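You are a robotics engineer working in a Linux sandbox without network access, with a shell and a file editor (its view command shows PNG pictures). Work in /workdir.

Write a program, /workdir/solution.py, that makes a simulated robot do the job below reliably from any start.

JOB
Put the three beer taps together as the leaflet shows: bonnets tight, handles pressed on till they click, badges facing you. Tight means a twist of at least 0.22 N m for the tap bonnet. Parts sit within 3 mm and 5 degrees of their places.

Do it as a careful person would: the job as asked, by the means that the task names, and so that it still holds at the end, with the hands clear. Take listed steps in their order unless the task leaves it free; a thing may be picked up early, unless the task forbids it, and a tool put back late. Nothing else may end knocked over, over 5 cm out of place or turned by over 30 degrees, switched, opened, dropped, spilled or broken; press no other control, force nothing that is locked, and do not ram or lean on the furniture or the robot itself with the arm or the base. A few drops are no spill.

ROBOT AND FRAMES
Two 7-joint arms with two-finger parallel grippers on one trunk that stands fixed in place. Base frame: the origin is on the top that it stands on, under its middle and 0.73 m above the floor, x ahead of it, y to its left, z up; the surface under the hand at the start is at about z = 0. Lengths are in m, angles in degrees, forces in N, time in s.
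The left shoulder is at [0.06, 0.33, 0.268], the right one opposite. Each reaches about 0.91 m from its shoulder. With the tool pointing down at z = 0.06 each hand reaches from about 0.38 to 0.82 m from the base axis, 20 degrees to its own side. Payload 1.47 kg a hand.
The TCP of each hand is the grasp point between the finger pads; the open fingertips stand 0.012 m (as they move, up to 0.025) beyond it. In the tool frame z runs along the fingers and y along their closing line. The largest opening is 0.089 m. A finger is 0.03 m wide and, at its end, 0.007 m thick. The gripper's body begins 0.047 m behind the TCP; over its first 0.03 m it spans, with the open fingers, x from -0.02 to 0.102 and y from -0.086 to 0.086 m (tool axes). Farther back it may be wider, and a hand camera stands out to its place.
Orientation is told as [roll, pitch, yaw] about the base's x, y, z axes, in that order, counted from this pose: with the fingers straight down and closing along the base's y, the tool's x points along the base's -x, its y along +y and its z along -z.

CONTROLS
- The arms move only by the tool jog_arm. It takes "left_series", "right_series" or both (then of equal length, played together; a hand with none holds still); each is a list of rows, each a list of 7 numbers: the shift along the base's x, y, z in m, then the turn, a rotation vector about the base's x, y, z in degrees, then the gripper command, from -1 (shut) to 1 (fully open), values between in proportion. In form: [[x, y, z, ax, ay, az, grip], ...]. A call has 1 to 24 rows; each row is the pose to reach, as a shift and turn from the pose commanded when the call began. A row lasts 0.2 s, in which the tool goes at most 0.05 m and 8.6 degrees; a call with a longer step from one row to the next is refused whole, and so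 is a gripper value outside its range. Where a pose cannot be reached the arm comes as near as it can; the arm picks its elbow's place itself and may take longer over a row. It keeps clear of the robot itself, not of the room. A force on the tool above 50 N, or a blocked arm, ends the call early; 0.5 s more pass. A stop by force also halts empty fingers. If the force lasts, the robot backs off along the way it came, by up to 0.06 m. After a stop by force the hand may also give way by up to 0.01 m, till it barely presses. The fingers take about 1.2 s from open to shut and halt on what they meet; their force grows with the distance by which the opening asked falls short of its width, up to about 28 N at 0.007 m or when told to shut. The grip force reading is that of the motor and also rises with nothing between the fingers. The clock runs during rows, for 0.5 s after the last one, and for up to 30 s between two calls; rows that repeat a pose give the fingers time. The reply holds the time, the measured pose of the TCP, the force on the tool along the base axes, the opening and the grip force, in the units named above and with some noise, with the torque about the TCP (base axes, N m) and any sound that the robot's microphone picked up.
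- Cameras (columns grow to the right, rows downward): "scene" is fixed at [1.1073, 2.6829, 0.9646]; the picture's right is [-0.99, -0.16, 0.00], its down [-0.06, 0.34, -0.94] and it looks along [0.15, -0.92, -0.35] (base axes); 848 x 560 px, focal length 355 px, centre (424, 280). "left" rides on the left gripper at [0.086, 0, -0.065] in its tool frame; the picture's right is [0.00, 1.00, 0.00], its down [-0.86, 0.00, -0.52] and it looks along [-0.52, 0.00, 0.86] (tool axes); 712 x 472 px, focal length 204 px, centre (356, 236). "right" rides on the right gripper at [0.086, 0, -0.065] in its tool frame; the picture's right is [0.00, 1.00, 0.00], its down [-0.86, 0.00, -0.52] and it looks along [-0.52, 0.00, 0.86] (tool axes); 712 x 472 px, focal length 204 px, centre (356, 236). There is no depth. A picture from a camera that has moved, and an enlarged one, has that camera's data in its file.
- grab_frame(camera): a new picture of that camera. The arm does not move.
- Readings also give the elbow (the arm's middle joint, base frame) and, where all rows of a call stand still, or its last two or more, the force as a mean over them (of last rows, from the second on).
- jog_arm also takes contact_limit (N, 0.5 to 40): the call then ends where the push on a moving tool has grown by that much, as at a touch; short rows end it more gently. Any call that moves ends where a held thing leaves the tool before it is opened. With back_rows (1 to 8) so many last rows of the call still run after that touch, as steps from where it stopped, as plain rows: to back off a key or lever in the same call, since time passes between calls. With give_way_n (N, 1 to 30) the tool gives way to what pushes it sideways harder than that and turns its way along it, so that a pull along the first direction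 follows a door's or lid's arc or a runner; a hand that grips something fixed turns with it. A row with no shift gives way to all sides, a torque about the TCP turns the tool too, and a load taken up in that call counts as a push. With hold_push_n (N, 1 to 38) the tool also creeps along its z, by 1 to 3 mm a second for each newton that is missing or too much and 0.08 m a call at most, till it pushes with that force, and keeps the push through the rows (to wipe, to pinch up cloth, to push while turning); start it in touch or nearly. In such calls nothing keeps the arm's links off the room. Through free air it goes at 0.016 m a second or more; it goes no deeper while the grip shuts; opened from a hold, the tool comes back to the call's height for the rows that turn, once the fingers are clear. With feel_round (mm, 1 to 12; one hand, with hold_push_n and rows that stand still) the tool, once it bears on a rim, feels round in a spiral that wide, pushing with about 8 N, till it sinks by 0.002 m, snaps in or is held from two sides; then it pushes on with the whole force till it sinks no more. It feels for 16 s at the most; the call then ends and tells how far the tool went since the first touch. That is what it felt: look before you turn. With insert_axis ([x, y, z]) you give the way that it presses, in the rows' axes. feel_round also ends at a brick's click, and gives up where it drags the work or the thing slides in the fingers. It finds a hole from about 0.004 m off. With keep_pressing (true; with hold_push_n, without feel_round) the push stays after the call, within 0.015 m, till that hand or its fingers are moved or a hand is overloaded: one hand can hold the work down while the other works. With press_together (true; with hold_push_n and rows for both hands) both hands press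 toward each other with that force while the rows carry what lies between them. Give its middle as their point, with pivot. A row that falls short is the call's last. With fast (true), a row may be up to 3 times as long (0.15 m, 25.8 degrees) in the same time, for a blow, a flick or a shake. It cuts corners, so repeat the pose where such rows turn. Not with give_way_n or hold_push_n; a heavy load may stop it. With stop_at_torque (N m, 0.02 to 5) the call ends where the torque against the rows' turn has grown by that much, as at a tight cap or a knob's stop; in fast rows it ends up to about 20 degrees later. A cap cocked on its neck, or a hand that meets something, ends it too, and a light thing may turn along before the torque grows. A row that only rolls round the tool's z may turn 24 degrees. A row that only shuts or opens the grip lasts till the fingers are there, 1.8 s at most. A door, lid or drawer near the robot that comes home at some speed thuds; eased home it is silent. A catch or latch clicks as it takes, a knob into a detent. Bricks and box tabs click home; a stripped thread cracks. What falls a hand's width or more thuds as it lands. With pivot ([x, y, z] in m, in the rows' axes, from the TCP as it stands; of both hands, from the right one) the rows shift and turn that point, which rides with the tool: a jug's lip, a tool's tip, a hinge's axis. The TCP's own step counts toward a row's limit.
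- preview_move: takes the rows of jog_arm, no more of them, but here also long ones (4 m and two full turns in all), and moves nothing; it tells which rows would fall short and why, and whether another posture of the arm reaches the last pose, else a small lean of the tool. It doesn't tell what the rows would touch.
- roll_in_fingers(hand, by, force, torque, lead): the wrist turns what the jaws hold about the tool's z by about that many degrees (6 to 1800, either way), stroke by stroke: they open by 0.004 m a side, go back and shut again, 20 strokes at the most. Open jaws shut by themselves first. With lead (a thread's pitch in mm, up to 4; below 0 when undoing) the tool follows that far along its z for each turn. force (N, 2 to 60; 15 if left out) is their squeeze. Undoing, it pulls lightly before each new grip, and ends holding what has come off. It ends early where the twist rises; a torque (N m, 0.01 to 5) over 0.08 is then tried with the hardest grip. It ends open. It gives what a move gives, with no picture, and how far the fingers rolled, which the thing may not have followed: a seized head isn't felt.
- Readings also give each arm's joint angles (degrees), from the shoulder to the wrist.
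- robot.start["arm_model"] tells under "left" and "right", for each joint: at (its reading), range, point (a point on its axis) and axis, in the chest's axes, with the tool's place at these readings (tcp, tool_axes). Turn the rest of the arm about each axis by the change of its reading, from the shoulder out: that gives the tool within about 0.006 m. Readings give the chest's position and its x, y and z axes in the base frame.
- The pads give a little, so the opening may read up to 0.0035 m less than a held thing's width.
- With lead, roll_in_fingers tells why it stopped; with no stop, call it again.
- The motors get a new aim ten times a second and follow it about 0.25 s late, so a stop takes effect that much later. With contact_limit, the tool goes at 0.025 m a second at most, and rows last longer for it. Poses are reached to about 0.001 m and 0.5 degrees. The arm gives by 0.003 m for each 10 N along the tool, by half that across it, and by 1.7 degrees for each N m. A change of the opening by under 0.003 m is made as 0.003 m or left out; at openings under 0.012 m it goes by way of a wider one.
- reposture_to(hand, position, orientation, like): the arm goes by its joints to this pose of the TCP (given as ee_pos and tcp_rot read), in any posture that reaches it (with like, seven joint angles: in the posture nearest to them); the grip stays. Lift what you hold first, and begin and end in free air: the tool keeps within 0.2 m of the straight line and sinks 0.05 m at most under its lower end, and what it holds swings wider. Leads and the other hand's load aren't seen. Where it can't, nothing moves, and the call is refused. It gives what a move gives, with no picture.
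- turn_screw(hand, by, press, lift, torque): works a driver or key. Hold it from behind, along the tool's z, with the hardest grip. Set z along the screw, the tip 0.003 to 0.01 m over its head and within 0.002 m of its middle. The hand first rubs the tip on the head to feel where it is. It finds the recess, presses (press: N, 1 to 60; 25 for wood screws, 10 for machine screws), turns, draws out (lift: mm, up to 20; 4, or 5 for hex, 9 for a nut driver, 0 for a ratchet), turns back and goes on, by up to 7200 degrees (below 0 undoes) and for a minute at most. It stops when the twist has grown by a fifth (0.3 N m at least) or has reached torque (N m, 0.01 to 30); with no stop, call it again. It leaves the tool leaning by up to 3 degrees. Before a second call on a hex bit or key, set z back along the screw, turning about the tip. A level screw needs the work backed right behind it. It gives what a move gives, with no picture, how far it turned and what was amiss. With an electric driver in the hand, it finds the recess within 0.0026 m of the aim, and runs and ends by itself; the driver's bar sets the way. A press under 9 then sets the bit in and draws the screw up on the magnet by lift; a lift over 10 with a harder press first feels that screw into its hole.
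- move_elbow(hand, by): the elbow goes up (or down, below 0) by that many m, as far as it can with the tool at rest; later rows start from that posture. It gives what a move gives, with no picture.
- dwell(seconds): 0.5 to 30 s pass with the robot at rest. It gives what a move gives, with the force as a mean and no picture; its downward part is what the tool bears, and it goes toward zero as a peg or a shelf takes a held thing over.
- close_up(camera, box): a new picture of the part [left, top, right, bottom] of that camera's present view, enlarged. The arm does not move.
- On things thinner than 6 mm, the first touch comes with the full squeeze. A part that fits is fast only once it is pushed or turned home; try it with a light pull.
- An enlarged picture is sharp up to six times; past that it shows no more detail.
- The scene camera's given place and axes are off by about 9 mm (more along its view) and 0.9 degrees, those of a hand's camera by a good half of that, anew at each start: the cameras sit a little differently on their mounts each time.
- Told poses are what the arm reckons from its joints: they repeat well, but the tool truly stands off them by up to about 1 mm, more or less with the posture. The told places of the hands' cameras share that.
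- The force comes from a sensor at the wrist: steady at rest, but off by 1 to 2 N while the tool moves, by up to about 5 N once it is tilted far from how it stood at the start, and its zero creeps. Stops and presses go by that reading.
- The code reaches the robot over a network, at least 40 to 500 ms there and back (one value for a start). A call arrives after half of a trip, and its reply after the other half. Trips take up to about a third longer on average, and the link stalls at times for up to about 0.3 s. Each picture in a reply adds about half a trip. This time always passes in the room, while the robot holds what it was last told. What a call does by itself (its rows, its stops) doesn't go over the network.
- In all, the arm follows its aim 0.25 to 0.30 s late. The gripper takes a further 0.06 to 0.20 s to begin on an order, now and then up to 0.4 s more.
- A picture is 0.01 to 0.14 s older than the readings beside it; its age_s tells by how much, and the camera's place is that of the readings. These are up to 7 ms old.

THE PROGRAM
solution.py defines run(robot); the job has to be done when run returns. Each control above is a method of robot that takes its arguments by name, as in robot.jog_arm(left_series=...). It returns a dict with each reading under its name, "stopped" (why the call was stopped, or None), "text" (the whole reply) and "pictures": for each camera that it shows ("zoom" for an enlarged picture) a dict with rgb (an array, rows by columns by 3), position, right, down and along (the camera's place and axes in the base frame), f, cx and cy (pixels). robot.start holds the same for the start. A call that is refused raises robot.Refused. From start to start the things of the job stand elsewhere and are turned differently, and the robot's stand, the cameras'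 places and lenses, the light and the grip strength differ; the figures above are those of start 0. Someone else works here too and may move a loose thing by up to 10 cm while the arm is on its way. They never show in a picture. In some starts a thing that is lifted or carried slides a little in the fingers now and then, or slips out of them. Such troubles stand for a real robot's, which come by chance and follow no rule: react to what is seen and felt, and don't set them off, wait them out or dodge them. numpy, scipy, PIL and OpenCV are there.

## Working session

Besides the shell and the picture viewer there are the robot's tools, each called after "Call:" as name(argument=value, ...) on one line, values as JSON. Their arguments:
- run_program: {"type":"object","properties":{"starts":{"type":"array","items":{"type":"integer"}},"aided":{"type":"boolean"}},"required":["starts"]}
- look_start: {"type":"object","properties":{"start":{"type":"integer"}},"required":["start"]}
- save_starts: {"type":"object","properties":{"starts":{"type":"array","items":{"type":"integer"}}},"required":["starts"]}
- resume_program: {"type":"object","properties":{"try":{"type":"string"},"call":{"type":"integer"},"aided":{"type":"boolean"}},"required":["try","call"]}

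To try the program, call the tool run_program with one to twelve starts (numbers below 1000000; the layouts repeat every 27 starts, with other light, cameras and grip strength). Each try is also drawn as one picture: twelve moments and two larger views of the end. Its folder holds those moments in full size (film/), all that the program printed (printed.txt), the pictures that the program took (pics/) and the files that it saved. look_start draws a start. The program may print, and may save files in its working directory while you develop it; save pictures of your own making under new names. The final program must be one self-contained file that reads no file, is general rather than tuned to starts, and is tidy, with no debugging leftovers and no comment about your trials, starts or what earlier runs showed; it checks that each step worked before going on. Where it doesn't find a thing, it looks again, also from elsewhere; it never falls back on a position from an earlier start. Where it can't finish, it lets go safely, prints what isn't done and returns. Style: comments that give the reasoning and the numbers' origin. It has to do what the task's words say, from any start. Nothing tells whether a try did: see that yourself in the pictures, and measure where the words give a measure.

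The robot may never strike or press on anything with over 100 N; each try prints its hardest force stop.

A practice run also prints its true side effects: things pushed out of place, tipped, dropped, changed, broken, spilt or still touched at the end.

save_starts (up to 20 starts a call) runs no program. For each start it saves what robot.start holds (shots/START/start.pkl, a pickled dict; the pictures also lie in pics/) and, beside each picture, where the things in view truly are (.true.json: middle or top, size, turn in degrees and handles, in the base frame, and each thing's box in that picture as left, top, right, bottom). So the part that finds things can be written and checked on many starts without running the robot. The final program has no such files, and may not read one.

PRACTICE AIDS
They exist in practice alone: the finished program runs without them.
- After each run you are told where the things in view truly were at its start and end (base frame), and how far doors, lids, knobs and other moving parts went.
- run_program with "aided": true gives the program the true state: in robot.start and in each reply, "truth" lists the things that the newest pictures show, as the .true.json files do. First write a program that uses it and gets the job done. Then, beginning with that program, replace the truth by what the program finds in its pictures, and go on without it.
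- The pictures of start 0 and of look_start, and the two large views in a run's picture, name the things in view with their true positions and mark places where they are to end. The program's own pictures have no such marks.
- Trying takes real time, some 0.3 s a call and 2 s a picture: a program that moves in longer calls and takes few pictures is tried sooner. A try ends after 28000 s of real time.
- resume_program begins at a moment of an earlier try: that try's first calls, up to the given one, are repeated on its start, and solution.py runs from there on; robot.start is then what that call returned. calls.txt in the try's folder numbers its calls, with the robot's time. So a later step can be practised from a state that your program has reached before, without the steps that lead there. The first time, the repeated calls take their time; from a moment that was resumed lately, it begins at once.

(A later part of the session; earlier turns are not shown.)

View /tmp/stems.png

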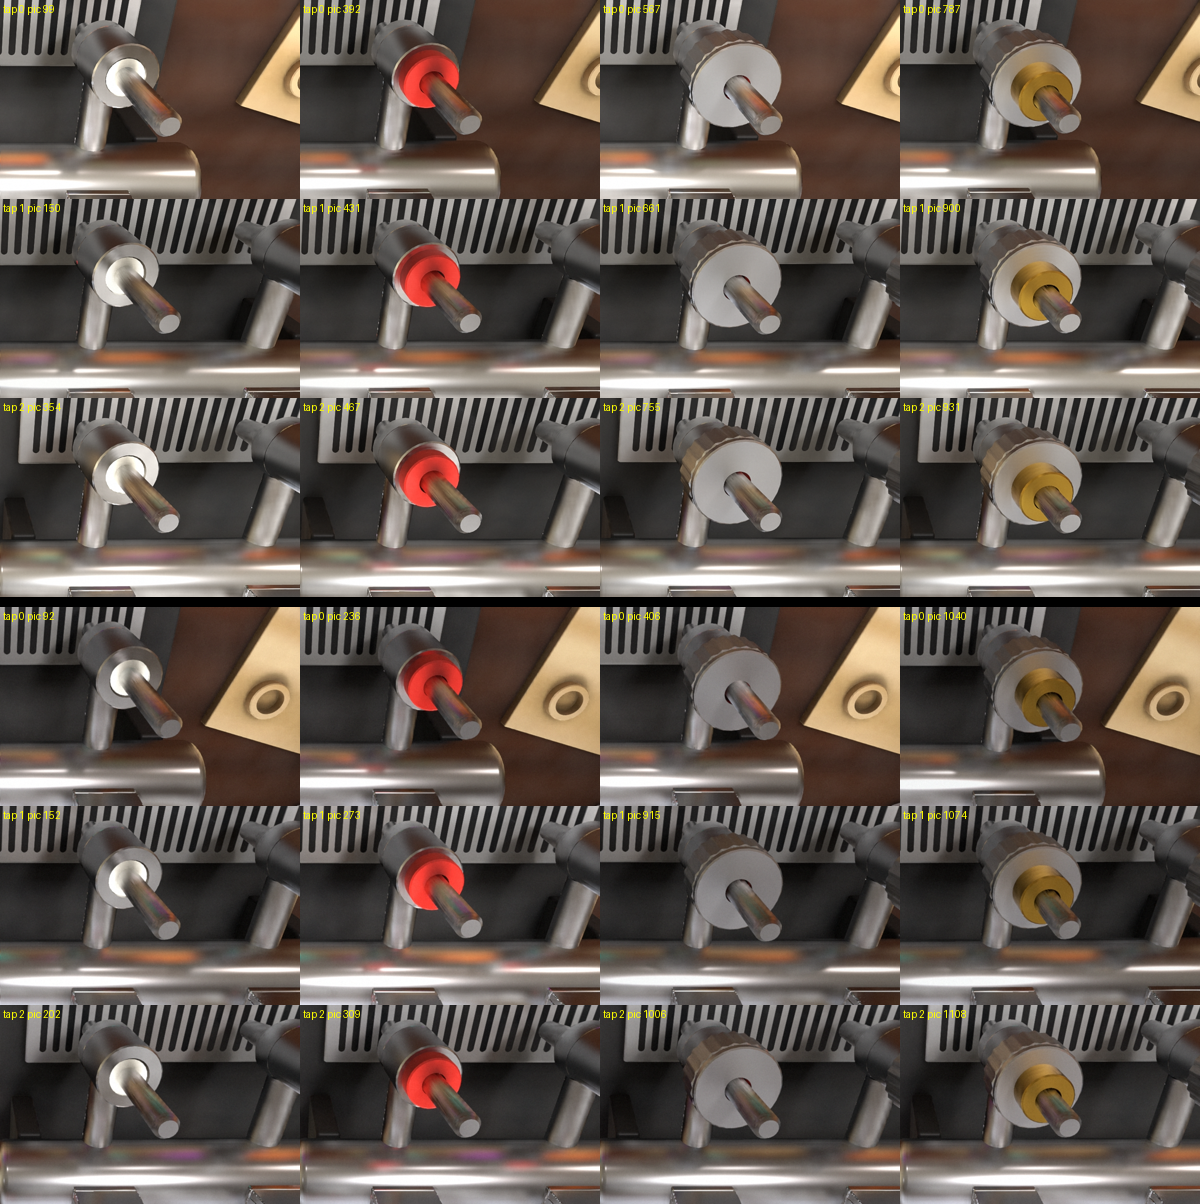

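View /workdir/runs/038_start162/film.png

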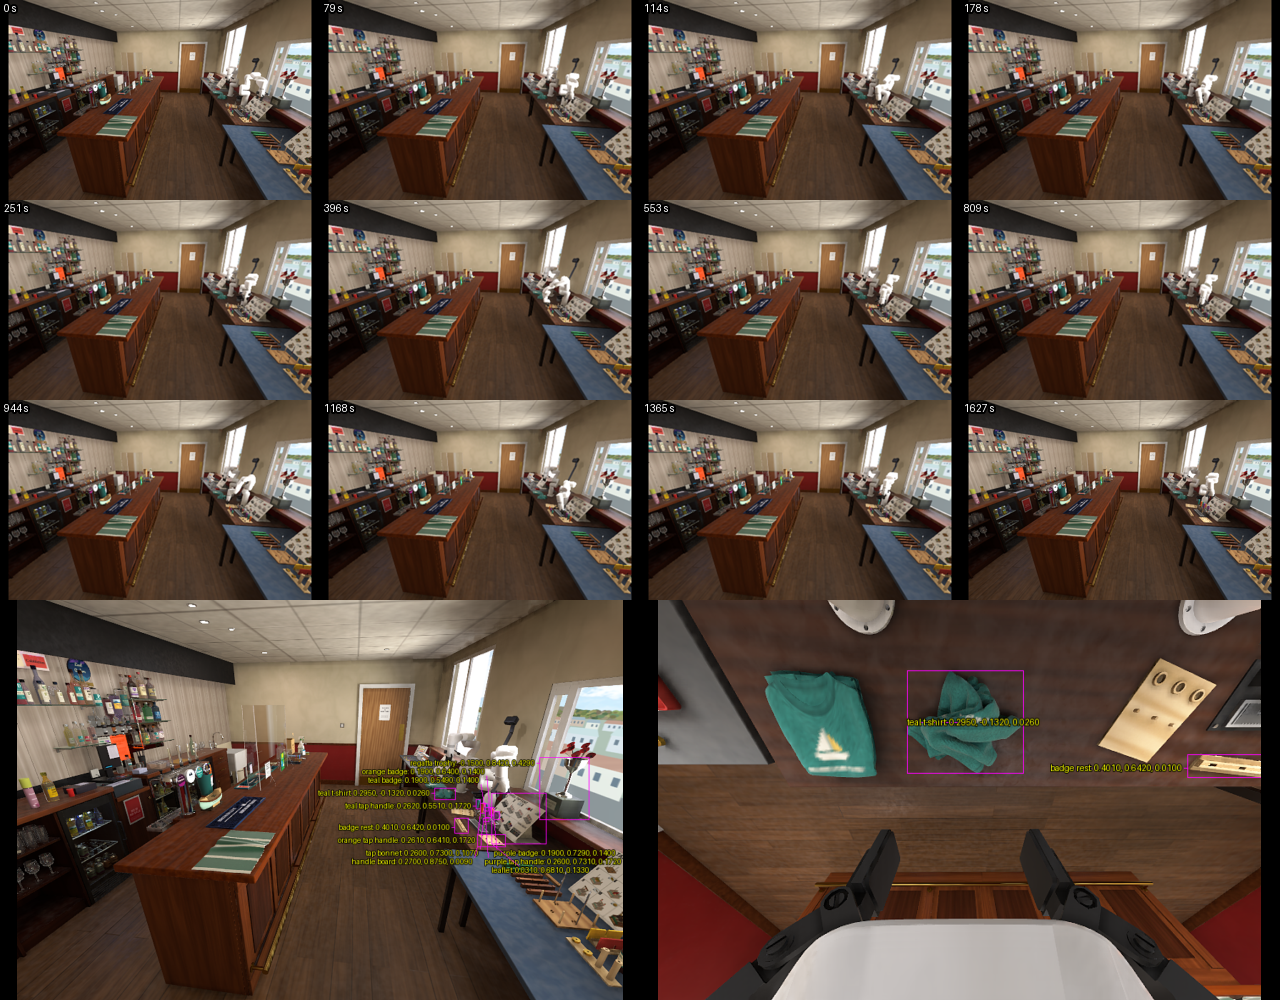

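```bash
cd /workdir; grep -n "^import\|^from" solution.py; echo '--- prints'; grep -n "print(" solution.py; echo '--- leftovers'; grep -n -i -E "\bopen\(|pickle|truth|#dbg|debug|trial|TODO|np\.(load|save)|imwrite|imread|start [0-9]" solution.py; echo '--- end'; sed -n '/def work/,$p' solution.py
```

```text
13:import collections
14:import contextlib
15:import copy
16:import functools
17:import itertools
19:import cv2
20:import numpy as np
21:from scipy.optimize import least_squares
22:from scipy.spatial.transform import Rotation
--- prints
1859:    def shows_print(self, pose, swing):
1871:                if self.shows_print(pose, swing):
2010:            print(f'A {part.kind} lies where the fingers cannot get at it.')
2281:                    return kind != 'badge' or any(self.shows_print(seen, s) for s in (35, -35))
2288:                print(f'{kind} of the {tap.name} tap: {trouble}')
2331:        print(f'Stopped: {trouble}')
2335:            print(f'Not done on the {tap.name} tap: {", ".join(tap.to_do)}.')
2337:        print('Not done: no part has been put on.')
2339:        print('All three taps are put together.')
--- leftovers
623:        # Its two rims are so alike that the one is taken for the other from a start 4 mm off; and
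--- end
    def work(self):
        self.survey()
        # A handle or a badge that cannot be got at may come free as the others are put on.
        for kind in [*FITS, 'handle', 'badge']:
            if kind == 'handle' and self.taps[0].colour is None:
                raise Trouble('the colours could not be read from the leaflet')
            for tap in self.taps:
                if tap.to_do[:1] == [kind]:
                    if self.mount(kind, tap):
                        tap.to_do.remove(kind)
                    self.put_back()

    def finish(self):
        """Leave the hand empty and well above the work."""
        hand = self.hand
        with contextlib.suppress(Trouble, Blocked):
            self.put_back()
        with contextlib.suppress(Trouble, Blocked):
            if self.space.held:
                # There is no way back, so it is let go on whatever is right under it.
                self.let_go(0.0)
            hand.grip(min(max(hand.opening, hand.width + PLAY), FULL_OPENING))
            hand.go(hand.stance.shifted(max(0.32 - hand.pose.place[2], 0) * UP))


def run(robot):
    job = Job(robot)
    try:
        job.work()
    except Exception as trouble:  # whatever stops the work, the hand must still let go safely
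        print(f'Stopped: {trouble}')
    job.finish()
    for tap in job.taps:
        if tap.to_do:
            print(f'Not done on the {tap.name} tap: {", ".join(tap.to_do)}.')
    if len(job.taps) < 3:
        print('Not done: no part has been put on.')
    elif not any(tap.to_do for tap in job.taps):
        print('All three taps are put together.')
```

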